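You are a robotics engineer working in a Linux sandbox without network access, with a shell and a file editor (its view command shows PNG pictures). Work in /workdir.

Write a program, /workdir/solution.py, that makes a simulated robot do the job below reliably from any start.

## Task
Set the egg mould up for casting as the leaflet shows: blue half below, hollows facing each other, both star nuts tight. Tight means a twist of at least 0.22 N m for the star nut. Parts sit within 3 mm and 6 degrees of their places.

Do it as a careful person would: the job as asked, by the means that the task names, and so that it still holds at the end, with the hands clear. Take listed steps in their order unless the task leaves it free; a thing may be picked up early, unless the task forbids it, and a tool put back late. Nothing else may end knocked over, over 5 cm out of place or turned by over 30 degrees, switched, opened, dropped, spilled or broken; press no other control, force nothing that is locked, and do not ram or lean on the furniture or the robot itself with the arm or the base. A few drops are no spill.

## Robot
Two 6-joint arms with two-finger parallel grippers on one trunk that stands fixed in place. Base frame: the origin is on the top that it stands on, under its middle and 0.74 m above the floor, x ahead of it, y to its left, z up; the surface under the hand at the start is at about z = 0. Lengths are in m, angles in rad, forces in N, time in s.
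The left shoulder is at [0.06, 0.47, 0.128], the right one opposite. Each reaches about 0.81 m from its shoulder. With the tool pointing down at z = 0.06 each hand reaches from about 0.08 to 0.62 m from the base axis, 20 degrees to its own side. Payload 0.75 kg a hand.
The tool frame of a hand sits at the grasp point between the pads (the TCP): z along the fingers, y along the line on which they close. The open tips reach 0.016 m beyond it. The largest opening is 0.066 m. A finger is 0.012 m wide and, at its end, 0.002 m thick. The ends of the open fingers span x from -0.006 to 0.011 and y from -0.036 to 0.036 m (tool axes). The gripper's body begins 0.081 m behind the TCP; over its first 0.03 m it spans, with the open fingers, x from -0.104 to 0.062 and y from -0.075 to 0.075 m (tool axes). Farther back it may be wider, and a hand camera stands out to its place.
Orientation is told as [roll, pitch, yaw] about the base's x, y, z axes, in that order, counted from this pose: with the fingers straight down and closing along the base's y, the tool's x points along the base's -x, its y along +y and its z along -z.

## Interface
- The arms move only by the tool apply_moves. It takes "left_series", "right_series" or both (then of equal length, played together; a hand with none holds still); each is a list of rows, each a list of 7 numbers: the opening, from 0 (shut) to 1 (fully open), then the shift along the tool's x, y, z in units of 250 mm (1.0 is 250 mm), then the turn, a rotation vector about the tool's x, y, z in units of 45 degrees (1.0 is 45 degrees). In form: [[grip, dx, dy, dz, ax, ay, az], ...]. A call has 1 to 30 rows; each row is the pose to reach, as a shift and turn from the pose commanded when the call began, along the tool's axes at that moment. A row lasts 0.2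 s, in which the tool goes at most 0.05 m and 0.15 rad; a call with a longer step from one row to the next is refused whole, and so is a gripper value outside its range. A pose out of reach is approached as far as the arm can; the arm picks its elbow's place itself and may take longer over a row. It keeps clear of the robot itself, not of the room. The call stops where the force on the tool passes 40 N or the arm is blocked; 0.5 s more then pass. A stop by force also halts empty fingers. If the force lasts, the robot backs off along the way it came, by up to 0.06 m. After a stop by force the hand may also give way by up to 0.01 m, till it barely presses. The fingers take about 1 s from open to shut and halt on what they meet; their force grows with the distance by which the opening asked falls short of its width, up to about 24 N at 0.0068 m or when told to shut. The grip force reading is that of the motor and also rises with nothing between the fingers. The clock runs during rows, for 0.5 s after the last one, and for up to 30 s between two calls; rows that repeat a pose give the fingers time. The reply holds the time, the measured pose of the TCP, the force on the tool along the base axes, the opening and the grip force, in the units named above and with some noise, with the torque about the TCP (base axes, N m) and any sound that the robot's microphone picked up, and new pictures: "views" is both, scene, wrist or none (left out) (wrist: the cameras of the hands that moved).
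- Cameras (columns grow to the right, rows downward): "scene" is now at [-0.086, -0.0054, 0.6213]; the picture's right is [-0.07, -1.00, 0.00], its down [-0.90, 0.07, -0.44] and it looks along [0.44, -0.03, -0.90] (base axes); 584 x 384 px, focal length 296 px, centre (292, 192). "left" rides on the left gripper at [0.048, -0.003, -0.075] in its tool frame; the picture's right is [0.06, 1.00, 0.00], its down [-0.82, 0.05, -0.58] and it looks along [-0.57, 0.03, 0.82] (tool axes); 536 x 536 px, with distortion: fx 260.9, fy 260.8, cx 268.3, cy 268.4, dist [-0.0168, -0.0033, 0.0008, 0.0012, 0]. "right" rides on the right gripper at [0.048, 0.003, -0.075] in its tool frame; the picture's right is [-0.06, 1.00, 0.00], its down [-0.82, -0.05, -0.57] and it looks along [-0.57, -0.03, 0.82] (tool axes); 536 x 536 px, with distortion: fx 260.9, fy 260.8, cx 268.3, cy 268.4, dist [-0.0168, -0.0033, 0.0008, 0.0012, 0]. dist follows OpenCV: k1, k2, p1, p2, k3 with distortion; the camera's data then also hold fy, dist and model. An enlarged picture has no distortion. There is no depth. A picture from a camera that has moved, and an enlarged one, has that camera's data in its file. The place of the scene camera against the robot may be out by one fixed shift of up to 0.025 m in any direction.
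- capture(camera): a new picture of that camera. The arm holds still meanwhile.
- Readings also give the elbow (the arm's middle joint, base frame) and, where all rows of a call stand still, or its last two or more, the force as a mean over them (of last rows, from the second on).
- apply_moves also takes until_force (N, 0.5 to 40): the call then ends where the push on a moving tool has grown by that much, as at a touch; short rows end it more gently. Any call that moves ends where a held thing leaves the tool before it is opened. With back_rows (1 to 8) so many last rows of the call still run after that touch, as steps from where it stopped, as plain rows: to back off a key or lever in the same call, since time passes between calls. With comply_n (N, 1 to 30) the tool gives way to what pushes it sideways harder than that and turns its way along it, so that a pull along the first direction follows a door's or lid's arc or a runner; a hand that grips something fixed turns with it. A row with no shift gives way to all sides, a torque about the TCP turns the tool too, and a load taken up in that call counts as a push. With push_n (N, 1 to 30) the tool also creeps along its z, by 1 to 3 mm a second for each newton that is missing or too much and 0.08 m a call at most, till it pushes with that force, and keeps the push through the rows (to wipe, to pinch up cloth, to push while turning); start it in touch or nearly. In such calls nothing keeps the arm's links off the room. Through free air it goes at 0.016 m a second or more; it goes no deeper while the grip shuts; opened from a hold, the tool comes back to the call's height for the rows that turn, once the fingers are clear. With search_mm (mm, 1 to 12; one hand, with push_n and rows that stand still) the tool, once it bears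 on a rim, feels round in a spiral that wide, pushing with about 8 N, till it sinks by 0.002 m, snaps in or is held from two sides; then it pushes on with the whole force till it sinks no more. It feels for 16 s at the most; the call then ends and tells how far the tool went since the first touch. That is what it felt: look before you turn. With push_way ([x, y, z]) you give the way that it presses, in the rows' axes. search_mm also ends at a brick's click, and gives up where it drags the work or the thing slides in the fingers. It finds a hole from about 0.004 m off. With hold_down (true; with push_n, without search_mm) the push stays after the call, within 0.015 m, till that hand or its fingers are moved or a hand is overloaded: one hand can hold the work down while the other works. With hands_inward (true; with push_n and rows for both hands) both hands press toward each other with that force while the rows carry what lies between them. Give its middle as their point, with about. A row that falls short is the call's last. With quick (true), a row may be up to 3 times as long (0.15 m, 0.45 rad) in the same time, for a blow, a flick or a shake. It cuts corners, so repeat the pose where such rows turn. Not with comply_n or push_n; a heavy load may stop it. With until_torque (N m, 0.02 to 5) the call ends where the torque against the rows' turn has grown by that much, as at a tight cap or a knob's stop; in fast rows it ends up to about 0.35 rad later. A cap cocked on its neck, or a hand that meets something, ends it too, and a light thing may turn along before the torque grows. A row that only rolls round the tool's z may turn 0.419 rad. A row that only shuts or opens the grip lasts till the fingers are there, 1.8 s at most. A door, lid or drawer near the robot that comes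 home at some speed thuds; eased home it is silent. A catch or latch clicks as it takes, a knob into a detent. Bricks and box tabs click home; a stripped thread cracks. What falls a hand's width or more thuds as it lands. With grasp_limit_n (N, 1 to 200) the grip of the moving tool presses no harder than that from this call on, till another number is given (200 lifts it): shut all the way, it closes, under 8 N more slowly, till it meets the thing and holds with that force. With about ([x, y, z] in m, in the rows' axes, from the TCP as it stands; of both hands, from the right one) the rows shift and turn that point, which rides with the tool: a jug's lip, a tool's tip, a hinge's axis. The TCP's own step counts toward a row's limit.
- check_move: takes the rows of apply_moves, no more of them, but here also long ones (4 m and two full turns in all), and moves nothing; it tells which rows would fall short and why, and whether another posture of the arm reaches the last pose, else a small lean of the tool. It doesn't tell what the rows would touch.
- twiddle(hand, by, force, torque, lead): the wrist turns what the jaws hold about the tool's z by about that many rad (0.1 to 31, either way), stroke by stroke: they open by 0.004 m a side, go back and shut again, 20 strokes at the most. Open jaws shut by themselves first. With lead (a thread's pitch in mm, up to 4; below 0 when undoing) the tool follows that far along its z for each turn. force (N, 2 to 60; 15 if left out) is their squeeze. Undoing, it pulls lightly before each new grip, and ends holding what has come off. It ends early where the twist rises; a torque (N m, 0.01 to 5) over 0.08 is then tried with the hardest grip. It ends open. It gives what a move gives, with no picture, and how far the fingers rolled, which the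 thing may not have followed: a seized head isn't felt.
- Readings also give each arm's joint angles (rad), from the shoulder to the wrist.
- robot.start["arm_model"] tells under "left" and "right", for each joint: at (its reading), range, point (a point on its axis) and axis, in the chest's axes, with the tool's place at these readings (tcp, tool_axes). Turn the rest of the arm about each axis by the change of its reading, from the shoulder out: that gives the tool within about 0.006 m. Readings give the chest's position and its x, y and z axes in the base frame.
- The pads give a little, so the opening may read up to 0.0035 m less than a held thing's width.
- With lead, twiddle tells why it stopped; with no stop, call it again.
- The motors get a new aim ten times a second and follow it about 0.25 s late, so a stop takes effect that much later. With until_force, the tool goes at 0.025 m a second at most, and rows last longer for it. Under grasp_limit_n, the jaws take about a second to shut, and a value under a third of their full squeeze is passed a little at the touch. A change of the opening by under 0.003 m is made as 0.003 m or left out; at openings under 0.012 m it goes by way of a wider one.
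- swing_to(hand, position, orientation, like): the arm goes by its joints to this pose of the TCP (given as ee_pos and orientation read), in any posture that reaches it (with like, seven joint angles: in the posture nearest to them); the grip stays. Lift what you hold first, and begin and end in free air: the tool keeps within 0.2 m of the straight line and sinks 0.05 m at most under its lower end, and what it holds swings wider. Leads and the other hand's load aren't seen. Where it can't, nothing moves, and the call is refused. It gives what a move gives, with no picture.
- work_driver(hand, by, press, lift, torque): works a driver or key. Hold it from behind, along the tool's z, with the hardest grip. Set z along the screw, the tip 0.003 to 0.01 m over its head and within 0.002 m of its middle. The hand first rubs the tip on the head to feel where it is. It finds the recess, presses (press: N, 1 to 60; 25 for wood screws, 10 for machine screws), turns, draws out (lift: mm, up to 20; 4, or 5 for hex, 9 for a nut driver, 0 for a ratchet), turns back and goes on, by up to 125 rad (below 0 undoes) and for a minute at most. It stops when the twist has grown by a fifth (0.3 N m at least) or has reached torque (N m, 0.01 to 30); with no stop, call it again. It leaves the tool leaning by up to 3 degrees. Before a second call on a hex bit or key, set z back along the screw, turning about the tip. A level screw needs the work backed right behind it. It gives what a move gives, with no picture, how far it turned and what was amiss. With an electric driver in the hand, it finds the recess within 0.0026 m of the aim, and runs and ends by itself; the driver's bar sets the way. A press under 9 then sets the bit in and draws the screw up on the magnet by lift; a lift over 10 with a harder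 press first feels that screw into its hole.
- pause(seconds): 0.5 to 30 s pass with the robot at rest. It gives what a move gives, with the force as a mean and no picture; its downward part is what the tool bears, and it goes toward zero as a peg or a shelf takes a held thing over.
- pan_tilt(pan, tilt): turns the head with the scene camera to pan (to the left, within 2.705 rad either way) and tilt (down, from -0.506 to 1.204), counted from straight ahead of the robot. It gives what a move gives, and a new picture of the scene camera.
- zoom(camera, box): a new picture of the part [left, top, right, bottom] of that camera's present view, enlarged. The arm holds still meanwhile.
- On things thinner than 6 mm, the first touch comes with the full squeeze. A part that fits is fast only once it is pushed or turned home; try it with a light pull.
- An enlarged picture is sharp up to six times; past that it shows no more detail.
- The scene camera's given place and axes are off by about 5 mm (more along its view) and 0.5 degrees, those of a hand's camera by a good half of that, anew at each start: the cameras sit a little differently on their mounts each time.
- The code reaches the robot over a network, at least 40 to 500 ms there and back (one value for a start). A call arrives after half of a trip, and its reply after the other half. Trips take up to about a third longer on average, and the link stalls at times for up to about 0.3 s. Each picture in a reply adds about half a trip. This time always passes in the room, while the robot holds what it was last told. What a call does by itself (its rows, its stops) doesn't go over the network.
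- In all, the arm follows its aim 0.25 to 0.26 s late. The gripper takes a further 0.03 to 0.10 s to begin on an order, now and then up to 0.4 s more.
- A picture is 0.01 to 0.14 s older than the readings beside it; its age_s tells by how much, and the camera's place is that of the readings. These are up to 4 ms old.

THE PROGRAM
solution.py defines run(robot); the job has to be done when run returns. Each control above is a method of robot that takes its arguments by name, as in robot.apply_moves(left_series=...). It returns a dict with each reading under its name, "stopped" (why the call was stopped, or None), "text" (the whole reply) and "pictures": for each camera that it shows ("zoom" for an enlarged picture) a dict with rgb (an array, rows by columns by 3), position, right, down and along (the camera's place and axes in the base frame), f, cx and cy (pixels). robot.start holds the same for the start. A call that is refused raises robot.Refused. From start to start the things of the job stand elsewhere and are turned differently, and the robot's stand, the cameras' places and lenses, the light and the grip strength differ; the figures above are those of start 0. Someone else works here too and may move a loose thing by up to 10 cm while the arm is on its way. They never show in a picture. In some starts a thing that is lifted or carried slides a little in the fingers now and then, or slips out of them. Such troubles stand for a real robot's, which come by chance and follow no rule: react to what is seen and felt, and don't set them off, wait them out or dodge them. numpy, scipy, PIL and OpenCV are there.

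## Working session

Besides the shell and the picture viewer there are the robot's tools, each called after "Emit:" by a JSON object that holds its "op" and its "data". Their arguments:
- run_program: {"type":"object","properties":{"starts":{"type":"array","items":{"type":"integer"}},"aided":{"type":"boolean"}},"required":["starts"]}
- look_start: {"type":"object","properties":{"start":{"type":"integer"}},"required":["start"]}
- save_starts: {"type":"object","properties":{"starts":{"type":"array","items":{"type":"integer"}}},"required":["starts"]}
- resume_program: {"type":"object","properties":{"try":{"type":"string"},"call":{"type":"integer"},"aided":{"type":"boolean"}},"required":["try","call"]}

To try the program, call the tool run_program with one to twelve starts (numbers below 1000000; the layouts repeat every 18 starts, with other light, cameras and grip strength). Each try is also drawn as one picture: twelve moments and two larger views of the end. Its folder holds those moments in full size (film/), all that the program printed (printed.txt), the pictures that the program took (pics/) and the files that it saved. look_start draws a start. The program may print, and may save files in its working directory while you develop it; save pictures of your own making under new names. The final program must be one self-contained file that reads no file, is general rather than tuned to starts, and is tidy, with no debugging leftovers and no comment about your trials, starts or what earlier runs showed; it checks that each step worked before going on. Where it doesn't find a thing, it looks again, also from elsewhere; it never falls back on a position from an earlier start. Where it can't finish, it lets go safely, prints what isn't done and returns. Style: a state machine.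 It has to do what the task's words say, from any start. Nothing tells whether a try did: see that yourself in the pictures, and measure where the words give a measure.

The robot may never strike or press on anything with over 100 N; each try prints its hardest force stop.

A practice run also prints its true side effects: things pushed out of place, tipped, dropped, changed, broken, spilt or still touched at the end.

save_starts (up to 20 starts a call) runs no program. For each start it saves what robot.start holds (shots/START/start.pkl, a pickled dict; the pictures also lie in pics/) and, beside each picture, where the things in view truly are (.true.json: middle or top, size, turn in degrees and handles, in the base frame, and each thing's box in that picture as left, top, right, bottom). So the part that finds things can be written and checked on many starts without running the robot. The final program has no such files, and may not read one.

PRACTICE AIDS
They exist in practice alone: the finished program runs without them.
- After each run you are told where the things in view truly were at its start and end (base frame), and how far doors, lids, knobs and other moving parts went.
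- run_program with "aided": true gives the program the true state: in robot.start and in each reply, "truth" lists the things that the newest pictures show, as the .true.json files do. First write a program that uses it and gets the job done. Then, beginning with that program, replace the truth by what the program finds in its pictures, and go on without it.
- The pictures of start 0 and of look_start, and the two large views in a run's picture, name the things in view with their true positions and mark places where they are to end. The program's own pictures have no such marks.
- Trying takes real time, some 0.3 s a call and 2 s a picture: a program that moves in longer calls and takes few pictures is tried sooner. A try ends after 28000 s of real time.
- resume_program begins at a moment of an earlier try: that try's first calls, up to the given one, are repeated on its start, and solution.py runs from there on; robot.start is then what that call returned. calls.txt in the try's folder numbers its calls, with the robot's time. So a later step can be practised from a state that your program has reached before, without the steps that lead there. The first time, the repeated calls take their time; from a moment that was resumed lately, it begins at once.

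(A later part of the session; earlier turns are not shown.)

```bash
cd /workdir && cat src/h_bench.py src/i_plan.py
```

```text
# ---------------------------------------------------------------- the bench and the things on it

MAST = Lathe([(52, 0), (52, 8), (44, 9), (44, 25), (27, 26), (27, 110)], rings=[])
SHOULDER = Lathe([(107, 0), (107, 10), (84, 11), (84, 150), (60, 200)], rings=[])
TABLE = (-0.03, 0, 0), (0.3, 0.15, 0.08)
CELL = 2 * MM
GRID = np.dstack(np.meshgrid(np.arange(-0.06, 0.68, CELL), np.arange(-0.66, 0.6, CELL), indexing="ij"))


def stitch(pictures):
    """One view from enlarged pictures that were taken from one place."""
    f = pictures[0]["f"]
    low = np.min([np.array([-p["cx"], -p["cy"]]) * f / p["f"] for p in pictures], 0)
    high = np.max([(p["rgb"].shape[1::-1] - np.array([p["cx"], p["cy"]])) * f / p["f"] for p in pictures], 0)
    size = np.round(high - low).astype(int)
    canvas = np.zeros((size[1], size[0], 3), np.uint8)
    for p in pictures:
        k = f / p["f"]
        M = np.array([[k, 0, -low[0] - 0.5 - k * (p["cx"] - 0.5)], [0, k, -low[1] - 0.5 - k * (p["cy"] - 0.5)]])
        cv2.warpAffine(np.ascontiguousarray(p["rgb"][..., :3]), M, tuple(size), canvas, cv2.INTER_CUBIC, cv2.BORDER_TRANSPARENT)
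    return View({**pictures[0], "rgb": canvas, "cx": -low[0], "cy": -low[1]})


class Plan:
    """A picture as seen from straight above, with colours counted against the table's."""

    def __init__(self, eye, earlier=None):
        self.eye = eye
        light = np.log(eye.view.smooth + 6)
        pixels = self.pixels(0)
        self.inside = eye.view.within(pixels, 2)
        table = self.inside & (pixels[..., 1] < 0.4 * eye.view.size[1] if eye.arm else (np.abs(GRID - (0.3, 0)) < (0.22, 0.35)).all(-1))
        r, g, b = (light - np.median(sample(light, pixels)[table], 0)).transpose(2, 0, 1)
        self.tones = np.dstack([(r + g + b) / 3, r - b, g - (r + b) / 2])
        self.earlier = earlier

    def pixels(self, level):
        return self.eye.view.project(carry(inv(self.eye.place()), np.dstack([GRID, np.full(GRID.shape[:2], level)])))

    def likeness(self, colour, level):
        """How well each cell matches the colour. Bright steel has none: it is what has changed, or is not table."""
        if colour is None and self.earlier is None:
            return self.inside - self.likeness(TABLE, level)
        tones = sample(self.tones, self.pixels(level))
        if colour is None:
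            off = np.square(0.12 / (norm(tones - sample(self.earlier.tones, self.earlier.pixels(level))) + 1e-3))
        else:
            off = np.square((tones - colour[0]) / colour[1]).sum(-1)
        return (self.inside / (1 + off ** 3)).astype(np.float32)

    def spots(self, kind, rest, count):
        """Where the kind's colour fills its outline best: (score, x, y, heading)."""
        face = carry(rest, [kind.face.low, kind.face.high])
        standing = rest[2, 2] > 0.9
        level = face[1, 2] - 0.5 * MM if standing else face[:, 2].mean()
        like = self.likeness(kind.colour, level)
        apart = int((0.5 * level + 4 * MM) / CELL)
        half = int(norm(kind.face.high - kind.face.low) / 2 / CELL) + apart + 5
        patch = np.dstack(np.meshgrid(*[np.arange(-half, half + 1) * CELL] * 2, [level], indexing="ij")).reshape(-1, 3)
        headings = np.arange(0, np.pi, 2.5 / half) if isinstance(kind.face, Slab) or kind is GUIDE else [0.0]
        best, turn = np.zeros_like(like), np.zeros_like(like)
        for a in headings:
            inside = kind.face.distance(carry(inv(flat(0, 0, a) @ rest), patch)).reshape(2 * half + 1, -1) < 0
            away = cv2.distanceTransform(np.uint8(~inside), cv2.DIST_L2, 3)
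            ring = (away > apart) & (away <= apart + 4)
            score = cv2.filter2D(like, -1, np.float32(inside / inside.sum() - ring / ring.sum()), borderType=cv2.BORDER_CONSTANT)
            best, turn = np.maximum(best, score), np.where(score > best, a, turn)
        for _ in range(count):
            i, j = np.unravel_index(best.argmax(), best.shape)
            if best[i, j] > 0.2:
                yield best[i, j], *GRID[i, j], turn[i, j]
            local = (GRID - GRID[i, j]) @ rot((0, 0, turn[i, j]))[:2, :2]
            best[(np.abs(local) < np.abs(carry(rest, kind.face.points)[:, :2]).max(0) + 8 * MM).all(-1)] = 0


class Bench:
    """Finds the things, keeps their poses up to date, and tells how near a hand comes to them."""

    STOCK = (BLUE, PINK, BASE, LEAFLET, BLOCK, PLATE, JACKET, JACKET, GUIDE, GUIDE,
             SPOUT, SPOUT, SPACER, SPACER, NUT, NUT, CORE, CORE)
    CREEP = doubt(0.1, 0.1, 0.15, 0.1)      # how a thing moves in the fingers between two looks, and how it may slide
    SLIDE = spread(6 * MM, 0.1 * MM, 6 * MM, 0.3 * DEG, 5 * DEG, 0.3 * DEG)

    def __init__(self, robot):
        self.robot, self.belief = robot, Belief()
        self.arms = [Arm(robot, hand, self.belief) for hand in HANDS]
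        self.head = Error(self.belief, doubt(13, 20, 0.7, 0.7))
        self.things = [Thing(self.belief, kind) for kind in self.STOCK]
        self.base, self.block, self.leaflet = (self.all(kind)[0] for kind in (BASE, BLOCK, LEAFLET))
        self.bare, self.first, self.mirages = np.zeros(GRID.shape[:2], bool), None, []

    def all(self, kind):
        return [thing for thing in self.things if thing.kind is kind]

    # -- single things in a picture

    def fit(self, eye, thing, slack=None):
        """Fits the thing in the picture, allowing for what is not known and for the slack in its pose."""
        guess, links = eye.sight(thing)
        prior = 1.5 * self.belief.variance(links) + thing.about_middle(doubt(0.5, 0.5, 0.2, 0.2), guess)
        if slack is not None:
            prior += links[0][1] @ thing.about_middle(slack) @ links[0][1].T
        return Fit([eye.view], thing.body(), guess, prior, eye.in_front(thing, guess, self.things))

    def loosen(self, thing, slack):
        self.belief.loosen(thing, thing.about_middle(slack), [t for t in self.things if t.seat and thing is self.base])

    def accept(self, eye, thing, fit, slack=None):
        if slack is not None:
            self.loosen(thing, slack)
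        noise = thing.about_middle(doubt(0.08, 0.15, 0.05, 0.03), fit.guess)
        depth = carry(fit.guess, thing.kind.middle) * 0.2 * MM / thing.kind.face.high[1]    # blur makes things look wider
        noise[:3, :3] += np.outer(depth, depth)
        self.belief.absorb(eye.sight(thing)[1], noise, fit)

    def observe(self, eye, thing, slack=None, jump=None, least=0.45):
        """Updates the thing's pose from the picture; false if it does not show there.

        jump: a wider slack, which holds only if the thing then fits clearly better.
        """
        fit = self.fit(eye, thing, slack)
        if jump is not None and fit.support < 0.92:
            wide = self.fit(eye, thing, jump)
            if wide.support > fit.support + 0.07 and wide.evidence() > fit.evidence() + 4 and wide.surprise < 3.2:
                fit, slack = wide, jump
        seen = bool(fit.support > least and fit.count >= 16 and fit.surprise < 5)
        if seen:
            self.accept(eye, thing, fit, slack)
        return seen

    def find_spin(self, eye, nut, slack):
        """Turns the nut's pose about its axis to where its lobes fit the picture best."""
        start, fits = nut.pose, []
        for turn in range(-24, 25, 12):
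            nut.pose = start @ flat(0, 0, turn * DEG)
            fits.append((self.fit(eye, nut, slack).support, turn))
        nut.pose = start @ flat(0, 0, max(fits)[1] * DEG)

    def anchor(self, eye, things):
        """Fits the things as one, so that no small piece of a thing misleads a camera whose place is vague."""
        guess, links = eye.sight(things[0])
        body = [(solid, inv(guess) @ eye.sight(t)[0]) for t in things for solid, _ in t.kind.body]
        blockers = eye.blockers + [(solid, eye.sight(t)[0], 1.5 * MM) for t in self.things if t.arm for solid, _ in t.kind.body]
        for slack in (doubt(0.3, 0.3, 0.1, 0.1), doubt(6, 6, 2, 2)):
            prior = self.belief.variance(links) + links[-1][1] @ slack @ links[-1][1].T
            fit = Fit([eye.view], body, guess, 1.5 * prior + doubt(0.7, 0.7, 0.2, 0.2), blockers)
            if fit.support > 0.5 and fit.count >= 25:
                self.belief.loosen(eye.errors[-1], slack)
                self.belief.absorb(links, doubt(1, 1, 0.5, 0.5), fit)
                return True
        return False

    def look(self, arm, focus=None, slack=None, jump=None):
        """Updates all that is near the arm's camera, large things first, and gives those that showed."""
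        eye = arm.eye()
        near = sorted((t for t in self.things if t.found and not t.arm and t.kind is not LEAFLET
                       and (t is focus or norm(t.middle() - arm.tool()[:3, 3]) < 0.12 + t.kind.radius)),
                      key=lambda t: -t.kind.radius)
        seen = [arm.load] if arm.load and self.observe(eye, arm.load, self.CREEP, self.SLIDE) else []
        loose = [t for t in near if not t.seat and t is not self.base]
        if near and (self.anchor(eye, near) or 0 < len(loose) < len(near) and self.anchor(eye, loose)):
            for t in near:
                if t is focus and t.kind is NUT and slack is not None:
                    self.find_spin(eye, t, slack)
                usual = None if t.seat else doubt(0.3, 0, 0, 0.1)
                if self.observe(eye, t, *((slack, jump) if t is focus else (usual,))):
                    seen.append(t)
        return seen

    # -- into the hand and out of it

    def take_up(self, arm, thing, T, grip):
        """The shut fingers have centred the thing, which lay at T, and set it square between them."""
        hold = inv(T) @ arm.tool()
        pinch = carry(grip.tool, grip.pinch)
        R = inv(hold)[:3, :3]
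        across = R @ grip.tool[:3, 1]
        R = rot(np.cross(across, (0, 1, 0))) @ R
        held = pose(carry(inv(hold), pinch) * (1, 0, 1) - R @ pinch, R)
        J = lever(carry(held, pinch), held[:3, 3])
        self.belief.derive(thing, held, J @ spread(1.2 * MM, 0.3 * MM, 1.2 * MM, 1.5 * DEG, 2 * DEG, 1 * DEG) @ J.T)
        thing.arm, arm.load = arm, thing

    def lay_down(self, thing, T, seat=None):
        if seat:
            host, = self.all(seat.host)
            cov, links = doubt(0.4, 0.4, 0.4, 0.3), [(host, lever(host.pose[:3, 3], T[:3, 3]))]
            seat.thing = thing
        else:
            cov, links = doubt(3, 0.2, 0.5, 4), []
        self.belief.derive(thing, T, thing.about_middle(cov, T), links)
        if thing.arm:
            thing.arm.load = None
        thing.arm, thing.seat = None, seat

    def unseat(self, thing):
        if thing.seat:
            thing.seat.thing, thing.seat.stops, thing.seat = None, 0, None

    def lose(self, thing):
        """The thing is no longer where it was; most likely it has fallen straight down."""
        T = thing.place()
        self.unseat(thing)
        self.lay_down(thing, T)
        while thing.kind.height and self.headroom(T, thing.kind, [thing]) > 1.5 * MM:
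            T = shifted(T, -UP * MM)
        thing.found, thing.hints = False, [(T, doubt(6, 4, 6, 6))]

    # -- the whole table from the head

    def head_eye(self, pan=0.0, tilt=0.95):
        whole = View(self.robot.pan_tilt(pan=pan, tilt=tilt)["pictures"]["scene"])
        self.belief.loosen(self.head, doubt(0.3, 0.3, 0.1, 0.1))
        corners = whole.project(carry(inv(whole.given), np.pad(GRID[::20, ::20].reshape(-1, 2), ((0, 0), (0, 1)))))
        low, high = corners.min(0).clip(0), np.minimum(corners.max(0), whole.size)
        size = whole.size * 3 // 8
        starts = [np.linspace(a, b - n, int(np.ceil((b - a) / n))).astype(int) for a, b, n in zip(low, high, size)]
        view = stitch([self.robot.zoom(camera="scene", box=[int(v) for v in (x, y, *size + (x, y))])["pictures"]["zoom"]
                       for x in starts[0] for y in starts[1]])
        return self.as_eye(view)

    def as_eye(self, view):
        return Eye(view, lambda: nudge(view.given, self.head.value()), [self.head], view.given[:3, 3])

    def suppose(self, eye, thing, T, cov):
        """Puts the thing where the picture suggests; an error in the camera's place slides it along the table."""
        ray = T[:3, 3] - eye.place()[:3, 3]
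        slide = np.diag([1.0, 1, 1, 0, 0, 1])
        slide[:3, 2] -= ray / ray[2]
        J = slide @ lever(eye.pivot, T[:3, 3])
        self.belief.derive(thing, T, thing.about_middle(cov, T), [(error, J) for error in eye.errors])

    def guesses(self, plan, kind, fallen):
        """Poses that a thing of this kind may have, each with its covariance and its score for colour.

        fallen: those on top of other things or leaning on them, rather than those on the table or in the block.
        """
        if kind is GUIDE and not fallen:
            for y in (-27, 27) if self.block.found else ():
                yield self.block.pose @ pose(np.array([-68, y, 4]) * MM), doubt(0.7, 0.5, 1.2, 0), 1.0
            return
        camera, own = plan.eye.place()[:3, 3], [t for t in self.all(kind) if not t.seat]
        for rest in kind.rests:
            standing, propped = rest[2, 2] > 0.99, 0.4 < rest[2, 2] < 0.99
            turns = {0: [0], 1: [0, 180], 2: [0], 6: [0, 15, 30, 45]}[kind.folds] if standing or kind is GUIDE else range(0, 360, 20)
            cov = doubt(3, 2 if propped else 0.2, 7 if propped else 0.15 if standing else 1.5, 8 if len(turns) > 2 else 2)
            for score, x, y, heading in plan.spots(kind, rest, 3 + self.STOCK.count(kind)):
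                if any(hidden(solid, carry(inv(T), [(x, y, 0.01)]), carry(inv(T), camera), 0)[0] for solid, T in self.fixtures()):
                    continue
                score = min(1.0, 2 * score) * 0.6 ** sum(k is kind and norm(p[:2] - (x, y)) < 0.025 for k, p in self.mirages)
                for T in (flat(x, y, heading + turn * DEG) @ rest for turn in turns):
                    room = self.clearances(carry(T, kind.points), ignore=own).min()
                    if fallen and room < -2 * MM and not propped:
                        ray = (camera - T[:3, 3]) / camera[2]
                        while self.headroom(T, kind, own) < -2 * MM:
                            T = shifted(T, ray * 3 * MM)
                        yield T, doubt(4, 6, 6, 6), 0.9 * score
                    elif (not fallen or kind is GUIDE) and room > -8 * MM and (room < 6 * MM or not propped):
                        if kind is not LEAFLET or T[0, 1] > 0.7:
                            yield T, cov, score

    def locate(self, eye, thing, guesses):
        """Takes the guess that fits the picture best and that no other thing of the kind has taken."""
        face = (thing.kind.face.low + thing.kind.face.high) / 2
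        taken = [carry(other.place(), face) for other in self.all(thing.kind) if other.found]
        best, last = (0.0, None, None), thing.pose
        for T, cov, colour in guesses:
            if colour > best[0] and all(norm(carry(T, face) - c) > 12 * MM for c in taken):
                self.suppose(eye, thing, T, cov)
                fit = self.fit(eye, thing)
                score = colour * fit.support * fit.count / (fit.count + 10) * (1 - 0.02 * fit.surprise ** 2)
                best = max(best, (score, T, cov), key=lambda b: b[0])
        if best[0] > 0.35:
            self.suppose(eye, thing, *best[1:])
            thing.found = self.observe(eye, thing)
        if thing.found:
            thing.hints = []
        else:
            thing.pose = last
        return best[0]

    def seek(self, plan):
        """Seeks the things that are not found; those that the hands have lost may lie anywhere."""
        for kind in dict.fromkeys(thing.kind for thing in self.things if not thing.found and not thing.seat):
            missing = [thing for thing in self.all(kind) if not thing.found and not thing.seat]
            guesses = list(self.guesses(plan, kind, False))
            if kind.grips and self.first:
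                guesses += self.guesses(plan, kind, True)
            for thing in missing:
                self.locate(plan.eye, thing, guesses + [(T, cov, 0.8) for T, cov in thing.hints])

    def survey(self, eye):
        """Confirms each loose thing where it was, and seeks those that are not there."""
        plan = Plan(eye, self.first)
        for thing in self.things:
            if thing.found and not thing.arm and not thing.seat:
                thing.found = self.observe(eye, thing, doubt(1.5, 0.1, 0.1, 1), least=0.55)
        self.seek(plan)
        self.first = self.first or plan
        self.bare = cv2.medianBlur(np.uint8(plan.likeness(TABLE, 0) > 0.5), 7) > 0

    # -- obstacles

    def fixtures(self):
        found = [(MAST, ORIGIN)] + [(SHOULDER, flat(*arm.chain.shoulder[:2])) for arm in self.arms]
        return found + [(LEAFLET_STAND, self.leaflet.pose)] * self.leaflet.found

    def clearances(self, points, girth=0.0, ignore=()):
        """The distances, up to 3 cm, from balls round the points to each thing and fixture."""
        girth, found = np.broadcast_to(girth, len(points)), [0.03]
        things = [(t.kind, t.pose) for t in self.things if t.found and not t.arm and t not in ignore]
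        for solid, T in self.fixtures() + things:
            p = carry(inv(T), points)
            near = (np.maximum(solid.low - p, p - solid.high).max(1) - girth) < 0.03
            if near.any():
                found.append((solid.distance(p[near]) - girth[near]).min())
        return np.array(found)

    def headroom(self, T, kind, ignore):
        """How far a thing of the kind at T would be from the table and from all else."""
        points = carry(T, kind.points)
        return min(points[:, 2].min(), self.clearances(points, ignore=ignore).min())


# ---------------------------------------------------------------- choosing grips and ways

def lattice(low, high):
    sides = [np.linspace(a, b, int(np.ceil((b - a) / 15)) + 1) for a, b in zip(low, high)]
    return np.stack(np.meshgrid(*sides), -1).reshape(-1, 3) * MM


PALM = np.vstack([lattice((-15, -72, -102), (15, 72, -84)), lattice((43, -15, -92), (59, 15, -78)),
                  lattice((-101, -22, -152), (-58, 22, -111)), lattice((-30, -32, -197), (30, 32, -108))])
FINGER = np.array([(x, y, z) for z in range(16, -81, -8)
                   for x in np.linspace(np.interp(z, (-45, 16), (-23, -1)), np.interp(z, (-52, -24, 16), (29, 17, 9)), 4)
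                   for y in (np.interp(z, (-38, 16), (5, 0)), np.interp(z, (-38, 16), (27, 2)))]) * MM
RISE = 45 * MM          # a hand comes down on a thing, and lifts it, by this much


def hand_shape(width):
    """Balls that fill the hand at an opening: their middles in the tool's axes, and their radii."""
    finger = FINGER + (0, width / 2, 0)
    girth = np.interp(FINGER[:, 2], (-0.04, 0.008), (4 * MM, 0))
    return np.vstack([finger, finger * (1, -1, 1), PALM]), np.r_[girth, girth, np.full(len(PALM), 9 * MM)]


def levelled(kind, T):
    """A round thing's pose, spun about its axis so that its y lies level."""
    if kind.folds or abs(T[2, 2]) > 0.99:
        return T
    return T @ flat(0, 0, np.arctan2(-T[2, 1], -T[2, 0]))


class Stance:
    """An arm's tool at a thing: the thing's turn about its own axis, the opening to come with, and the cost."""

    def __init__(self, arm=None, grip=None, turn=None, tool=None, width=0.0, cost=np.inf):
        self.arm, self.grip, self.turn, self.tool, self.width, self.cost = arm, grip, turn, tool, width, cost


class Site:
    """A pose at which a thing is taken up or put down. Knows the best stance there for each arm and grip."""

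    def __init__(self, planner, thing, T, rise=RISE):
        self.planner, self.thing, self.pose, self.rise, self.known = planner, thing, T, rise, {}

    def stance(self, arm, grip):
        if (arm, grip) not in self.known:
            self.known[arm, grip] = self.best(arm, grip, grip.tool)
        return self.known[arm, grip]

    def best(self, arm, grip, hold):
        """hold: the tool's pose in the thing's axes."""
        turns = self.thing.kind.turns
        tools = self.pose @ turns @ hold
        room = np.minimum(arm.room(tools), arm.room(pose(UP * self.rise) @ tools))
        lean = np.arccos(np.clip(-tools[:, 2, 2], -1, 1))
        costs = (lean / 0.75) ** 2 + 1.5 * np.clip(1 - room / 0.35, 0, 1) ** 2 + 10 * tools[:, 2, 1] ** 2
        costs[(room < 0.06) | (lean > 62 * DEG) | (np.abs(tools[:, 2, 1]) > 0.2)] = np.inf
        for other, T in self.planner.shunned:
            costs += 3 * (other is arm) * (norm(tools[:, :3] @ (0, 0.1, -0.1, 1) - T[:3] @ (0, 0.1, -0.1, 1)) < 0.025)
        best = Stance()
        for k in np.argsort(costs):
            for spare, extra in ((14 * MM, 0.0), (7 * MM, 0.5)):
                if costs[k] + extra < best.cost:
                    width = min(grip.width + spare, FULL_OPENING)
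                    cost = costs[k] + extra + self.crowding(tools[k], width)
                    best = min(best, Stance(arm, grip, turns[k], tools[k], width, cost), key=lambda s: s.cost)
        return best

    def crowding(self, tool, width):
        points, girth = hand_shape(width)
        points = carry(tool, points)
        if (points[:, 2] - girth).min() < -0.5 * MM:
            return np.inf
        swept = np.vstack([points + UP * h for h in (0, 0.4 * self.rise, self.rise)])
        room = self.planner.bench.clearances(swept, np.tile(girth, 3), [self.thing])
        return np.inf if room.min() < 0 else np.square(np.clip(1 - room / (8 * MM), 0, 1)).sum()


class Planner:
    """Finds how a thing gets to its seat: in one go, or by way of a spot on the table where it is taken anew."""

    def __init__(self, bench):
        self.bench, self.shunned = bench, []

    def leg(self, start, end, final):
        """The cheapest way from one site to another: its cost and the stance to take the thing with."""
        best = (np.inf, None)
        for arm in self.bench.arms:
            for grip in start.thing.kind.grips:
                if (grip.final or not final) and grip.cost + start.stance(arm, grip).cost < best[0]:
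                    cost = grip.cost + start.stance(arm, grip).cost + end.stance(arm, grip).cost
                    best = min(best, (cost, start.stance(arm, grip)), key=lambda b: b[0])
        return best

    def spots(self, thing, count=24):
        """Free spots on the table for the thing, the roomiest and the nearest to both arms first."""
        kind, found = thing.kind, []
        rest = kind.rests[0]
        headings = [0] if len(kind.turns) > 2 and rest[2, 2] > 0.99 else range(0, 360 // max(1, kind.folds), 30)
        free = np.ones(GRID.shape[:2], np.uint8)
        for other in self.bench.things:
            if other.found and not other.arm and other is not thing:
                corners = (carry(other.pose, other.kind.points)[:, 1::-1] - GRID[0, 0, ::-1]) / CELL
                cv2.fillConvexPoly(free, cv2.convexHull(corners.astype(np.int32)), 0)
        room = cv2.distanceTransform(free & self.bench.bare, cv2.DIST_L2, 3) * CELL
        for x in np.arange(0.08, 0.46, 0.02):
            for y in np.arange(-0.36, 0.37, 0.02):
                for heading in headings:
                    T = flat(x, y, heading * DEG) @ rest
                    cells = np.round((carry(T, kind.points[::3])[:, :2] - GRID[0, 0]) / CELL).astype(int)
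                    least = room[tuple(cells.clip(0, np.array(room.shape) - 1).T)].min()
                    if least > 15 * MM:
                        found.append((np.hypot(x - 0.17, y) - 6 * min(least, 0.04), T))
        chosen = []
        for _, T in sorted(found, key=lambda f: f[0]):
            if len(chosen) < count and all(norm(gap(T, other) * (1, 1, 1, 0, 0, 0.1)) > 0.05 for other in chosen):
                chosen.append(T)
        return [Site(self, thing, T) for T in chosen]

    def route(self, start, seat):
        """The cost, the stance to take the thing with and the site to bring it to."""
        best = (*self.leg(start, seat, True), seat)
        if best[0] > 3.5:
            for spot in self.spots(start.thing):
                cost, stance = self.leg(start, spot, False)
                if cost + 3 < best[0]:
                    best = min(best, (cost + 3 + self.leg(spot, seat, True)[0], stance, spot), key=lambda b: b[0])
        return best

    def way(self, arm, goal):
        """Joint angles from where the arm is to the goal, lifted no more than keeps the hand and its load clear."""
        points, girth = hand_shape(max(arm.width, arm.opening))
        if arm.load:
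            load = carry(arm.load.pose, arm.load.kind.points[::2])
            points, girth = np.vstack([points, load]), np.r_[girth, np.zeros(len(load))]

        def room(q):
            p = carry(nudge(arm.chain.tool(q), arm.fixed.value()), points)
            return min(self.bench.clearances(p, girth).min(), (p[:, 2] - girth).min())

        ends = [(arm.chain.tool(q)[:3, 3], room(q)) for q in (arm.q, goal)]
        best = (-np.inf, None)
        for lift in (0, 0.08, 0.16, 0.25, 0.35, 0.5):
            up = np.array([0, -lift, 0, 0, 0, 0])
            knots = [arm.q, arm.q + up, goal + up, goal] if lift else [arm.q, goal]
            path = [q for a, b in zip(knots[:-1], knots[1:]) for q in arm.chain.between(a, b)]
            spare = min(room(q) - min(20 * MM, *(r - 2 * MM + 0.2 * norm(arm.chain.tool(q)[:3, 3] - p) for p, r in ends))
                        for q in path)
            best = max(best, (spare, path), key=lambda b: b[0])
            if spare >= 0:
                break
        if best[0] < -12 * MM:
            raise Trouble(f"the {arm.hand} arm has no free way")
        return best[1]
```

```bash
cd /workdir && cat src/j_job.py; cat dev/t15.py dev/fake.py dev/t20.py; ls runs
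```

```text
# ---------------------------------------------------------------- the job

PITCH = 1.25 * MM
TIGHT = 0.3                         # N m, with a margin over the 0.22 asked for
MOVED = doubt(10, 0.2, 0.2, 6)      # how far a loose thing is sought round its place
TURNED = doubt(0.2, 2, 0.2, 6)      # the slack in the pose of a nut on its stud


class Seat:
    """Where a part belongs, in mm along the base and above its underside.

    entry: the height of the part's underside at which it begins to engage; play: how far off it may be there;
    host: the part whose place decides where exactly that is.
    """

    def __init__(self, kind, x, z, entry, play, host=BASE):
        self.kind, self.host, self.thing = kind, host, None
        self.offset, self.depth, self.play = np.array([x, 0, z]) * MM, (entry - z) * MM, play * MM
        self.stops = 0      # how many times in a row a nut here has stood the full twist

    def done(self):
        return self.thing is not None and (self.kind is not NUT or self.stops >= 2)


def leaflet_steps():
    """The seats in the leaflet's order; those of one step may be filled either way round."""
    def pair(kind, x, *more):
        return [Seat(kind, side * x, *more) for side in (-1, 1)]

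    return [pair(GUIDE, 74, 8, 20, 1.5), [Seat(BLUE, 0, 20, 60, 1.3)], [Seat(PINK, 0, 42, 60, 1.3)],
            [Seat(JACKET, 0, 20, 64, 0.9, PINK)], [Seat(JACKET, 0, 41, 64, 0.9, PINK)], [Seat(PLATE, 0, 64, 98, 1.3)],
            pair(SPACER, 118, 74, 98, 1.5), pair(NUT, 118, 83, 98, 1.2), pair(CORE, 53, 44, 74, 1.3, PLATE),
            pair(SPOUT, 24, 58, 74, 1.0, PLATE)]


class Job:
    """The state machine. Each state does one thing, checks it, and returns the next state."""

    def __init__(self, robot):
        self.robot, self.bench = robot, Bench(robot)
        self.planner, self.steps = Planner(self.bench), leaflet_steps()
        self.arm = self.thing = self.stance = self.seat = self.site = None
        self.troubles = self.tries = 0

    def run(self):
        state = self.survey
        while state:
            try:
                state = state()
            except (Trouble, self.robot.Refused) as trouble:
                print(f"{state.__name__}: {trouble}")
                self.troubles += 1
                state = self.recover if self.troubles < 4 else None

    # -- moves that several states share

    def travel(self, arm, T, then=None):
        """Takes the tool through free air to T, once the robot has agreed to that and to the pose to follow."""
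        path = self.planner.way(arm, arm.joints(T))
        if then is not None and not arm.can_follow(path + [arm.joints(then)]):
            self.planner.shunned.append((arm, then))
            return False
        arm.play(path)
        return True

    def park(self, arm):
        home = pose((0.26, 0.48 * np.sign(arm.chain.shoulder[1]), 0.3), DOWN)
        if norm(arm.read[:3, 3] - home[:3, 3]) > 0.03:
            self.travel(arm, home)

    def seat_pose(self, seat):
        host, = self.bench.all(seat.host)
        along = host.pose if host.pose[:3, 0] @ self.bench.base.pose[:3, 0] > 0 else host.pose @ flat(0, 0, np.pi)
        return along @ pose(seat.offset - (host.seat.offset if host.seat else 0))

    def goal(self):
        """Where the held thing is to be put."""
        return (self.seat_pose(self.seat) if self.seat else self.site.pose) @ self.stance.turn

    def tool_for(self, T, rise=0.0):
        """The tool's pose that has the held thing at T, or that much above it."""
        return shifted(T @ inv(self.thing.pose), UP * rise)

    def feet(self):
        """The points of the held thing's underside, in the tool's axes, that have to be in place."""
        kind = self.thing.kind
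        return carry(self.thing.pose, [(x * (kind.folds == 2), 0, 0) for x in (kind.low[0], kind.high[0])])

    # -- states

    def survey(self):
        for arm in self.bench.arms:
            self.park(arm)
        self.bench.survey(self.bench.head_eye())
        return self.choose

    def choose(self):
        step = next((step for step in self.steps if not all(seat.done() for seat in step)), None)
        if step is None:
            return self.finish
        kind, seats = step[0].kind, [seat for seat in step if not seat.thing]
        if not seats:
            return self.choose_nut
        things = [t for t in self.bench.all(kind) if t.found and not t.seat]
        if not things or not self.bench.base.found:
            raise Trouble(f"no {kind.name} is in sight")
        routes = {}
        for thing in things:
            thing.pose = levelled(kind, thing.pose)
            start = Site(self.planner, thing, thing.pose)
            for seat in seats:
                site = Site(self.planner, thing, self.seat_pose(seat), seat.depth + 20 * MM)
                routes[thing, seat] = (*self.planner.route(start, site), site)

        def total(pair):
            rest = [r[0] for (t, s), r in routes.items() if t is not pair[0] and s is not pair[1]]
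            return routes[pair][0] + 0.99 * min(min(rest, default=0), 20)

        self.thing, seat = min(routes, key=total)
        cost, self.stance, self.site, site = routes[self.thing, seat]
        if not np.isfinite(cost):
            raise Trouble(f"no hand gets the {kind.name} to its place")
        self.arm, self.seat, self.tries = self.stance.arm, seat if self.site is site else None, 0
        return self.approach

    def choose_nut(self):
        """The nuts come down by turns, since one alone would lever the plate up at its other end."""
        seats = [nut.seat for nut in self.bench.all(NUT)]
        self.seat = max(seats, key=lambda seat: (not seat.stops, seat is not self.seat, -seat.stops))
        self.thing = self.seat.thing
        site = Site(self.planner, self.thing, self.thing.pose)
        self.stance = min((site.stance(arm, NUT.grips[0]) for arm in self.bench.arms), key=lambda s: s.cost)
        self.arm = self.stance.arm
        if self.arm is None:
            raise Trouble("no hand gets to the star nut")
        return self.approach

    def grip_pose(self, rise=0.0):
        return shifted(self.thing.pose @ self.stance.turn @ self.stance.grip.tool, UP * rise)

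    def watch(self, slack=None, jump=None):
        if self.thing not in self.bench.look(self.arm, self.thing, slack, jump):
            raise Trouble(f"the {self.thing.kind.name} is not where it was")

    def approach(self):
        for other in self.bench.arms:
            if other is not self.arm:
                self.park(other)
        self.arm.width = self.stance.width
        if not self.travel(self.arm, self.grip_pose(RISE), self.grip_pose()):
            return self.choose
        self.watch(*((TURNED,) if self.thing.seat else (doubt(2, 0.2, 0.2, 2), MOVED)))
        return self.descend

    def descend(self):
        arm = self.arm
        tips = [(0.004, side * arm.width / 2, TIP) for side in (-1, 1)]
        jump = None if self.thing.seat else MOVED
        arm.line(self.grip_pose(24 * MM))
        self.watch(None, jump)
        arm.settle(self.grip_pose(22 * MM), tips, 1.5 * MM, 4 * MM)
        arm.line(self.grip_pose(), 0.01)
        self.watch(None, jump)
        if max(arm.miss(self.grip_pose(), tips)) > 6 * MM:
            raise Trouble(f"the fingers did not get round the {self.thing.kind.name}")
        arm.settle(self.grip_pose(), tips, (0.6 if self.thing.seat else 1.0) * MM, 1.2 * MM, 3)
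        return self.screw if self.thing.seat else self.grasp

    def grasp(self):
        arm, thing, grip = self.arm, self.thing, self.stance.grip
        before = thing.pose @ self.stance.turn
        arm.fingers(0)
        if not -4.5 * MM < arm.opening - grip.width < 5 * MM:
            raise Trouble(f"the fingers did not close on the {thing.kind.name}")
        self.bench.take_up(arm, thing, before, grip)
        arm.line(shifted(arm.tool(), UP * RISE), 0.015)
        self.bench.look(arm)
        return self.carry_over

    def carry_over(self):
        arm, thing = self.arm, self.thing
        self.stance = self.site.best(arm, self.stance.grip, inv(thing.pose))
        if self.stance.arm is None:
            raise Trouble(f"the {thing.kind.name} cannot be put down as it is held")
        if not self.travel(arm, self.tool_for(self.goal(), self.site.rise), self.tool_for(self.goal())):
            return self.carry_over
        return self.align if self.seat else self.put_down

    def put_down(self):
        arm = self.arm
        self.bench.look(arm)
        arm.line(self.tool_for(self.goal(), 8 * MM))
        arm.line(self.tool_for(self.goal(), -3 * MM), 0.004)
        return self.release

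    def align(self):
        arm, seat = self.arm, self.seat
        for rise in (10 * MM, 5 * MM, 4 * MM, 4 * MM, 4 * MM):
            if not any(t.seat or t is self.bench.base for t in self.bench.look(arm)):
                raise Trouble("the base is not in sight")
            T = self.tool_for(self.goal(), seat.depth + rise)
            sideways, height = arm.miss(T, self.feet())
            if rise < 5 * MM and sideways < 0.6 * seat.play and height < 2.5 * MM:
                break
            arm.line(T)
            arm.settle(T, self.feet(), 0.6 * seat.play, 2 * MM, 3)
        return self.insert

    def height(self):
        """How far the part's underside is above its seat, at its highest."""
        kind = self.thing.kind
        ends = [(x * (kind.folds == 2), 0, 0) for x in (kind.low[0], kind.high[0])]
        return carry(inv(self.seat_pose(self.seat)) @ self.thing.place(), ends)[:, 2].max()

    def lower(self, height):
        """Presses on down to that height over the seat and gives how far short of it the part stays."""
        self.arm.line(self.tool_for(self.goal(), height), 0.004, press=True)
        return self.height() - height

    def insert(self):
        arm, seat = self.arm, self.seat
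        self.tries += 1
        if self.lower(seat.depth - 8 * MM) > 2.8 * MM:
            arm.push(10, search_mm=4)
            self.bench.loosen(self.bench.base, doubt(1, 0, 0, 0.5))
            if self.height() > max(seat.depth - 6 * MM, 3 * MM):
                return self.back_off
        return self.start_nut if seat.kind is NUT else self.push_home

    def back_off(self):
        if self.tries > 4:
            raise Trouble(f"the {self.thing.kind.name} does not go in")
        self.arm.line(self.tool_for(self.goal(), self.seat.depth + 10 * MM), 0.01)
        return self.align

    def push_home(self):
        for height in np.linspace(self.height(), -7 * MM, int(self.height() / (20 * MM)) + 2)[1:]:
            if self.lower(height) > 5 * MM and height > 0:
                self.arm.push(12, rows=10)
        return self.release if self.height() < 2.5 * MM else self.back_off

    def start_nut(self):
        arm = self.arm
        arm.play([arm.q])
        self.bench.lay_down(arm, self.thing, shifted(self.goal(), UP * self.height()), self.seat)
        self.twist(2.0)
        return self.withdraw

    def screw(self):
        turns = np.clip((self.height() - 0.8 * MM) / PITCH, 0.5, 2.4)
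        self.seat.stops = self.seat.stops + 1 if self.twist(turns) else 0
        return self.withdraw

    def twist(self, turns):
        """Turns the nut on by so many turns; true if it got tight before."""
        arm, nut = self.arm, self.thing
        reply = arm.take(self.robot.twiddle(hand=arm.hand, by=float(2 * np.pi * turns), lead=PITCH / MM, torque=TIGHT))
        arm.lose_aim()
        arm.width = arm.opening
        nut.pose = shifted(nut.pose, -UP * PITCH * reply["fingers rolled"] / (2 * np.pi))
        self.bench.loosen(self.bench.base, doubt(2, 0, 0, 1))
        return "torque" in (reply["stopped"] or "")

    def release(self):
        arm = self.arm
        arm.play([arm.q])
        arm.fingers(self.stance.width)
        self.bench.lay_down(arm, self.thing, self.goal(), self.seat)
        return self.withdraw

    def withdraw(self):
        arm, thing = self.arm, self.thing
        arm.line(shifted(arm.tool(), UP * 35 * MM))
        self.watch(*((TURNED,) if thing.kind is NUT and self.seat else (None, doubt(4, 4, 4, 4))))
        if self.seat:
            self.height()
        return self.choose

    def recover(self):
        arm, thing = self.arm, self.thing
        if arm.load and arm.opening > self.stance.grip.width - 5 * MM:
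            return None
        if arm.load:
            self.bench.lay_down(arm, thing, thing.place(), None)
        thing.found = thing.seat is not None
        arm.fingers(self.stance.width)
        arm.line(shifted(arm.tool(), UP * RISE))
        return self.survey

    def finish(self):
        for arm in self.bench.arms:
            self.park(arm)


def run(robot):
    Job(robot).run()
UPTO='h'; exec(open('/workdir/dev/fake.py').read())
np.set_printoptions(precision=3)
old=Bench.locate
def loc(s,eye,t,g):
    r=old(s,eye,t,g); sc.append(f'{t.kind.name[:3]}{r*100:.0f}'); return r
Bench.locate=loc
for n in [int(a) for a in sys.argv[1:]] or LAY:
    b=Bench(FakeRobot(n)); t0=time.time(); sc=[]
    b.survey(b.as_eye(sview(n)))
    print(n,f'{time.time()-t0:.1f}s',report(b,n),'leaf',b.leaflet.pose[:2,3],round(np.degrees(heading(b.leaflet.pose))),' '.join(sc))
    pickle.dump([(t.pose,t.found) for t in b.things]+[b.bare],open(f'/workdir/tmp/lay{n}.pkl','wb'))
exec(open('/workdir/dev/sv.py').read().replace("load_src('e')","load_src(UPTO)").replace("def stitch","def stitch_old"))
class FakeRobot:
    class Refused(Exception): pass
    def __init__(s,n): s.start=pickle.load(open(f'/workdir/shots/{n%18}/start.pkl','rb'))
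def report(b,n):
    tr=truth(n); s=''
    pairs=[]
    for t in b.things:
        c=[(norm(carry(T,k.middle)-t.middle()),T) for k,T in tr if k is t.kind]
        if not t.found: s+=f' MISSING {t.kind.name};'
        elif c: pairs.append((t,min(c,key=lambda x:x[0])[1]))
    A=np.array([t.middle()[:2] for t,T in pairs]); B=np.array([carry(T,t.kind.middle)[:2] for t,T in pairs])
    M,_=cv2.estimateAffinePartial2D(A*1e3,B*1e3); e=norm(A*1e3@M[:,:2].T+M[:,2]-B*1e3)
    for (t,T),x in zip(pairs,e):
        ang=np.degrees(np.arccos(np.clip(t.pose[:3,2]@T[:3,2],-1,1)))
        yaw=np.degrees(wrap(heading(t.pose)-heading(T),2*np.pi/t.kind.folds)) if t.kind.folds and t.kind is not NUT else 0
        if (x>2.5 or ang>5 or abs(yaw)>2) and len([1 for k,_ in tr if k is t.kind])==b.STOCK.count(t.kind): s+=f' {t.kind.name} off {x:.1f}mm {ang:.0f} {yaw:.0f};'
    return f'scale {np.hypot(*M[0,:2]):.4f} rms {np.sqrt(np.median(e**2)):.1f}'+s
UPTO='i'; exec(open('/workdir/dev/fake.py').read())
import itertools
np.set_printoptions(precision=3)
SE=[(GUIDE,(-74,74),10,18),(BLUE,(0,),18,62),(PINK,(0,),40,62),(JACKET,(0,),18,62),(JACKET,(0,),39,62),(PLATE,(0,),62,97),(SPACER,(-118,118),72,97),(NUT,(-118,118),91,97),(CORE,(-53,53),42,72),(SPOUT,(-24,24),56,72)]
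for n in [int(a) for a in sys.argv[1:]] or LAY:
    b=Bench(FakeRobot(n)); d=pickle.load(open(f'/workdir/tmp/lay{n}.pkl','rb')); b.bare=d[-1]
    for t,(p,f) in zip(b.things,d): t.pose,t.found=p,f
    P=Planner(b); out=[]; t0=time.time()
    park={a:a.chain.joints(pose((0.26,0.48*s,0.3),DOWN)) for a,s in zip(b.arms,(1,-1))}
    for a in b.arms: a.q=park[a]
    for kind,xs,z,entry in SE:
        xs=list(xs)
        while xs:
            opts=[]
            for t in b.all(kind):
                if t.seat: continue
                st=Site(P,t,levelled(kind,t.pose))
                for x in xs:
                    seat=Site(P,t,b.base.pose@pose((x*MM,0,z*MM)),(entry-z+20)*MM)
                    opts.append((*P.route(st,seat),seat,st,x))
            c,s,site,seat,st,x=min(opts,key=lambda o:o[0])
            if not np.isfinite(c): out.append(f'{kind.name} FAIL'); break
            t=st.thing; a=s.arm; e=site.stance(a,s.grip)
            for o in b.arms:
                if o is not a: o.q=park[o]
            try:
                a.width=a.opening=s.width; g=a.joints(shifted(s.tool,UP*RISE)); p1=P.way(a,g); a.q=g
                t.arm,a.load,t.pose=a,t,inv(s.grip.tool); g=a.joints(shifted(e.tool,UP*site.rise)); p2=P.way(a,g); a.q=g
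            except Trouble as x_: out.append(str(x_)); p1=p2=[]
            t.arm=a.load=None; t.pose=site.pose
            out.append(f"{kind.name[:3]}{a.hand[0].upper()}{'' if site is seat else '>'}{c:.1f}/{np.degrees(np.arccos(-s.tool[2,2])):.0f}/{np.degrees(np.arccos(-e.tool[2,2])):.0f}")
            if site is seat: t.seat=True; xs.remove(x)
            if len(out)>30: break
    print(n,f'{time.time()-t0:.0f}s',' '.join(out),flush=True)
002_start0
003_start2
004_start2
005_start2
006_start2
006_start6
007_start0
007_start1
007_start12
007_start13
007_start15
007_start16
007_start17
007_start3
007_start4
007_start5
007_start6
007_start9
008_start6
009_start12
010_start0
011_start0
011_start1
011_start3
011_start4
012_start0
012_start12
013_start0
013_start12
014_start0
014_start12
015_start0
015_start12
016_start0
016_start12
016_start3
017_start0
```

View /workdir/start0/pics/000_scene.png

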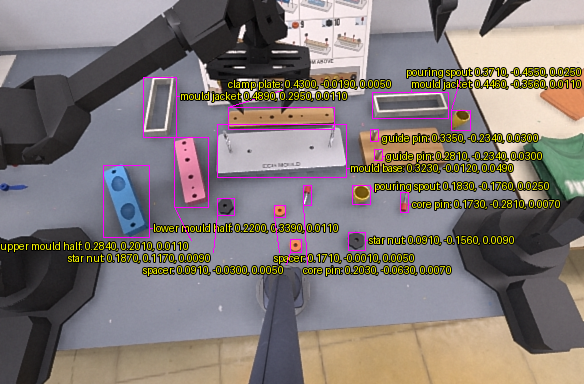

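```bash
cd /workdir && ls runs/017_start0 | head -50; ls runs/017_start0/film; cat dev/sm.sh dev/lg.sh dev/vm.py; nproc; free -g
```

```text
calls.txt
ck293.pkl
ck307.pkl
ck319.pkl
ck334.pkl
ck347.pkl
ck362.pkl
ck377.pkl
ck383.pkl
ck391.pkl
ck404.pkl
ck415.pkl
ck429.pkl
ck444.pkl
ck458.pkl
ck472.pkl
ck484.pkl
ck498.pkl
ck510.pkl
ck524.pkl
ck542.pkl
ck563.pkl
ck576.pkl
ck590.pkl
ck607.pkl
ck624.pkl
ck638.pkl
film
film.png
fits.pkl
log.txt
pics
printed.txt
solution.py
v001.jpg
v002.jpg
v003.jpg
v004.jpg
v005.jpg
v006.jpg
v007.jpg
v008.jpg
v009.jpg
v010.jpg
v011.jpg
v012.jpg
v013.jpg
v014.jpg
v015.jpg
v016.jpg
00_0s.png
01_51s.png
02_92s.png
03_120s.png
04_182s.png
05_255s.png
06_357s.png
07_529s.png
08_880s.png
09_1029s.png
10_1232s.png
11_1417s.png
#!/bin/bash
# short log: sm.sh RUN START [from] [lines] [width]
/workdir/dev/lg.sh $1 $2 "${3:-^approach}" 2000 ${5:-250} | grep -v " ok s\| NO s\|anchor True" | grep -v "^ line.*\]$" | grep -v "^grasp\|^descend\|^withdraw\|^carry\|^align\|fingers\|^push_home\|^release\|^insert" | sed 's/^ line.*left/ left/' | awk '/^ left/{printf "%s",$0;next}{print}' | head -${4:-60}
#!/bin/bash
# usage: lg.sh RUN START [from-regex] [lines]
d=$(ls -d /workdir/runs/$(printf %03d $1)_start$2*|head -1)
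awk '/^survey/{s=1;print;next} /^[a-z]/{s=0} !(s&&/ ok /){print}' $d/log.txt | sed -n "/${3:-.}/,\$p" | head -${4:-60} | sed 's/  */ /g; s/\[ /[/g' | cut -c1-${5:-130}
# usage: vm.py RUN[:start] COLS SCALE [crop x0,y0,x1,y1] ids
import sys; exec(open('/workdir/dev/util.py').read())
d=rundir(sys.argv[1]); cols=int(sys.argv[2]); sc=float(sys.argv[3]); a=sys.argv[4:]; crop=None
if ',' in a[0]: crop=[int(x) for x in a[0].split(',')]; a=a[1:]
ims=[]
for k in a:
    im=cv2.imread(f'{d}/v{int(k):03d}.jpg')[...,::-1]
    if crop: im=im[crop[1]:crop[3],crop[0]:crop[2]]
    im=cv2.resize(im,None,fx=sc,fy=sc,interpolation=cv2.INTER_AREA); cv2.putText(im,k,(4,16),0,.6,(255,0,255),2); ims.append(im)
tile(ims,cols)
2
               total        used        free      shared  buff/cache   available
Mem:               3           0           3           0           0           3
Swap:              0           0           0
```

View /workdir/runs/017_start0/film.png

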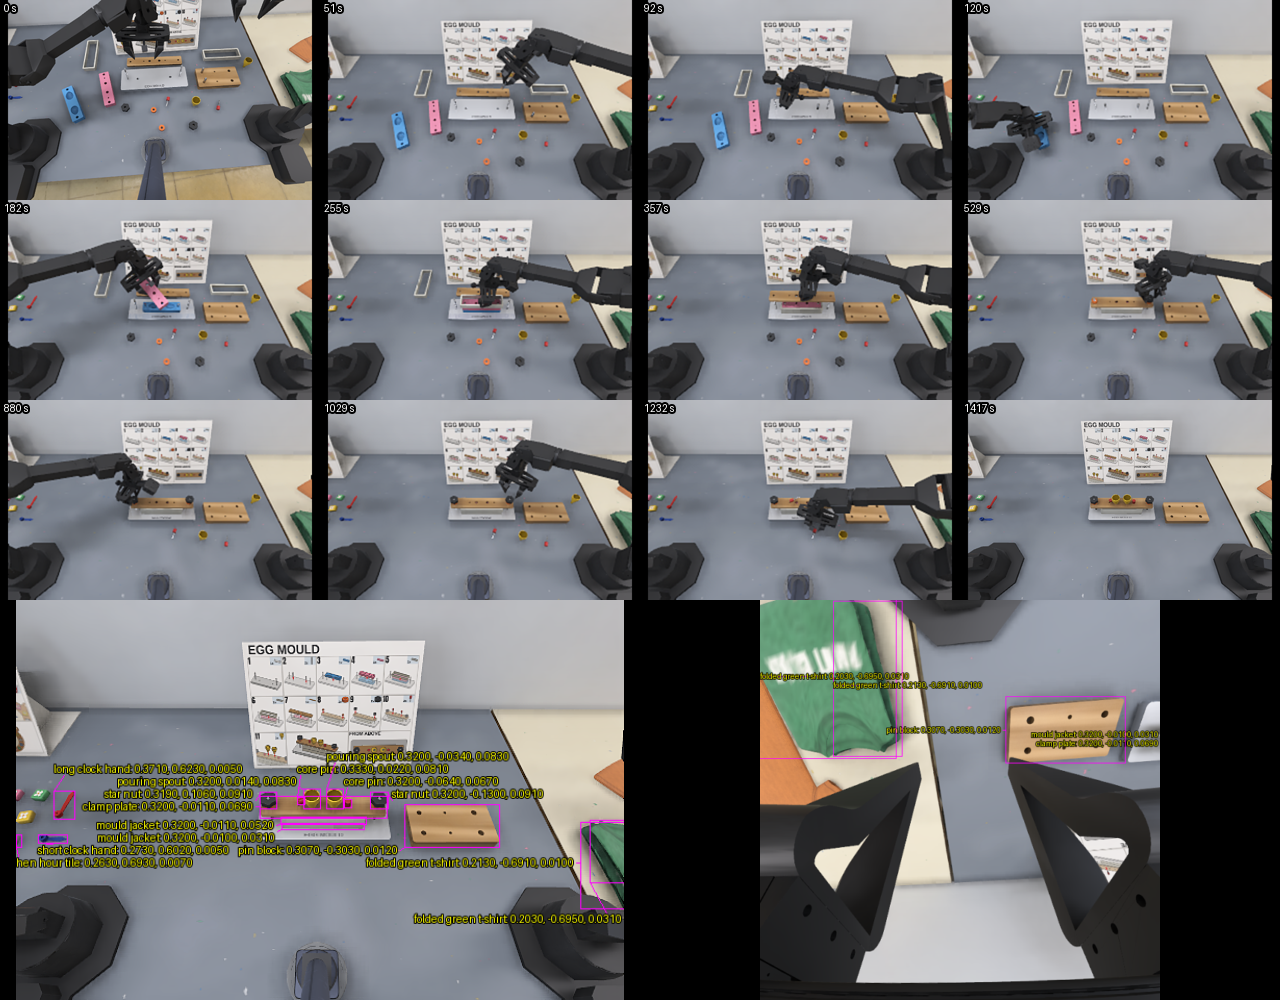

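```bash
cd /workdir && cat runs/017_start0/printed.txt; tail -5 runs/017_start0/calls.txt; dev/lg.sh 17 0 "^approach #4[0-9][0-9].*core" 110 140
```

```text
descend: a move is out of the right arm's reach
655 1408.6 s apply_moves
656 1409.6 s apply_moves
657 1411.2 s apply_moves
658 1411.3 s capture
659 1416.9 s apply_moves
```

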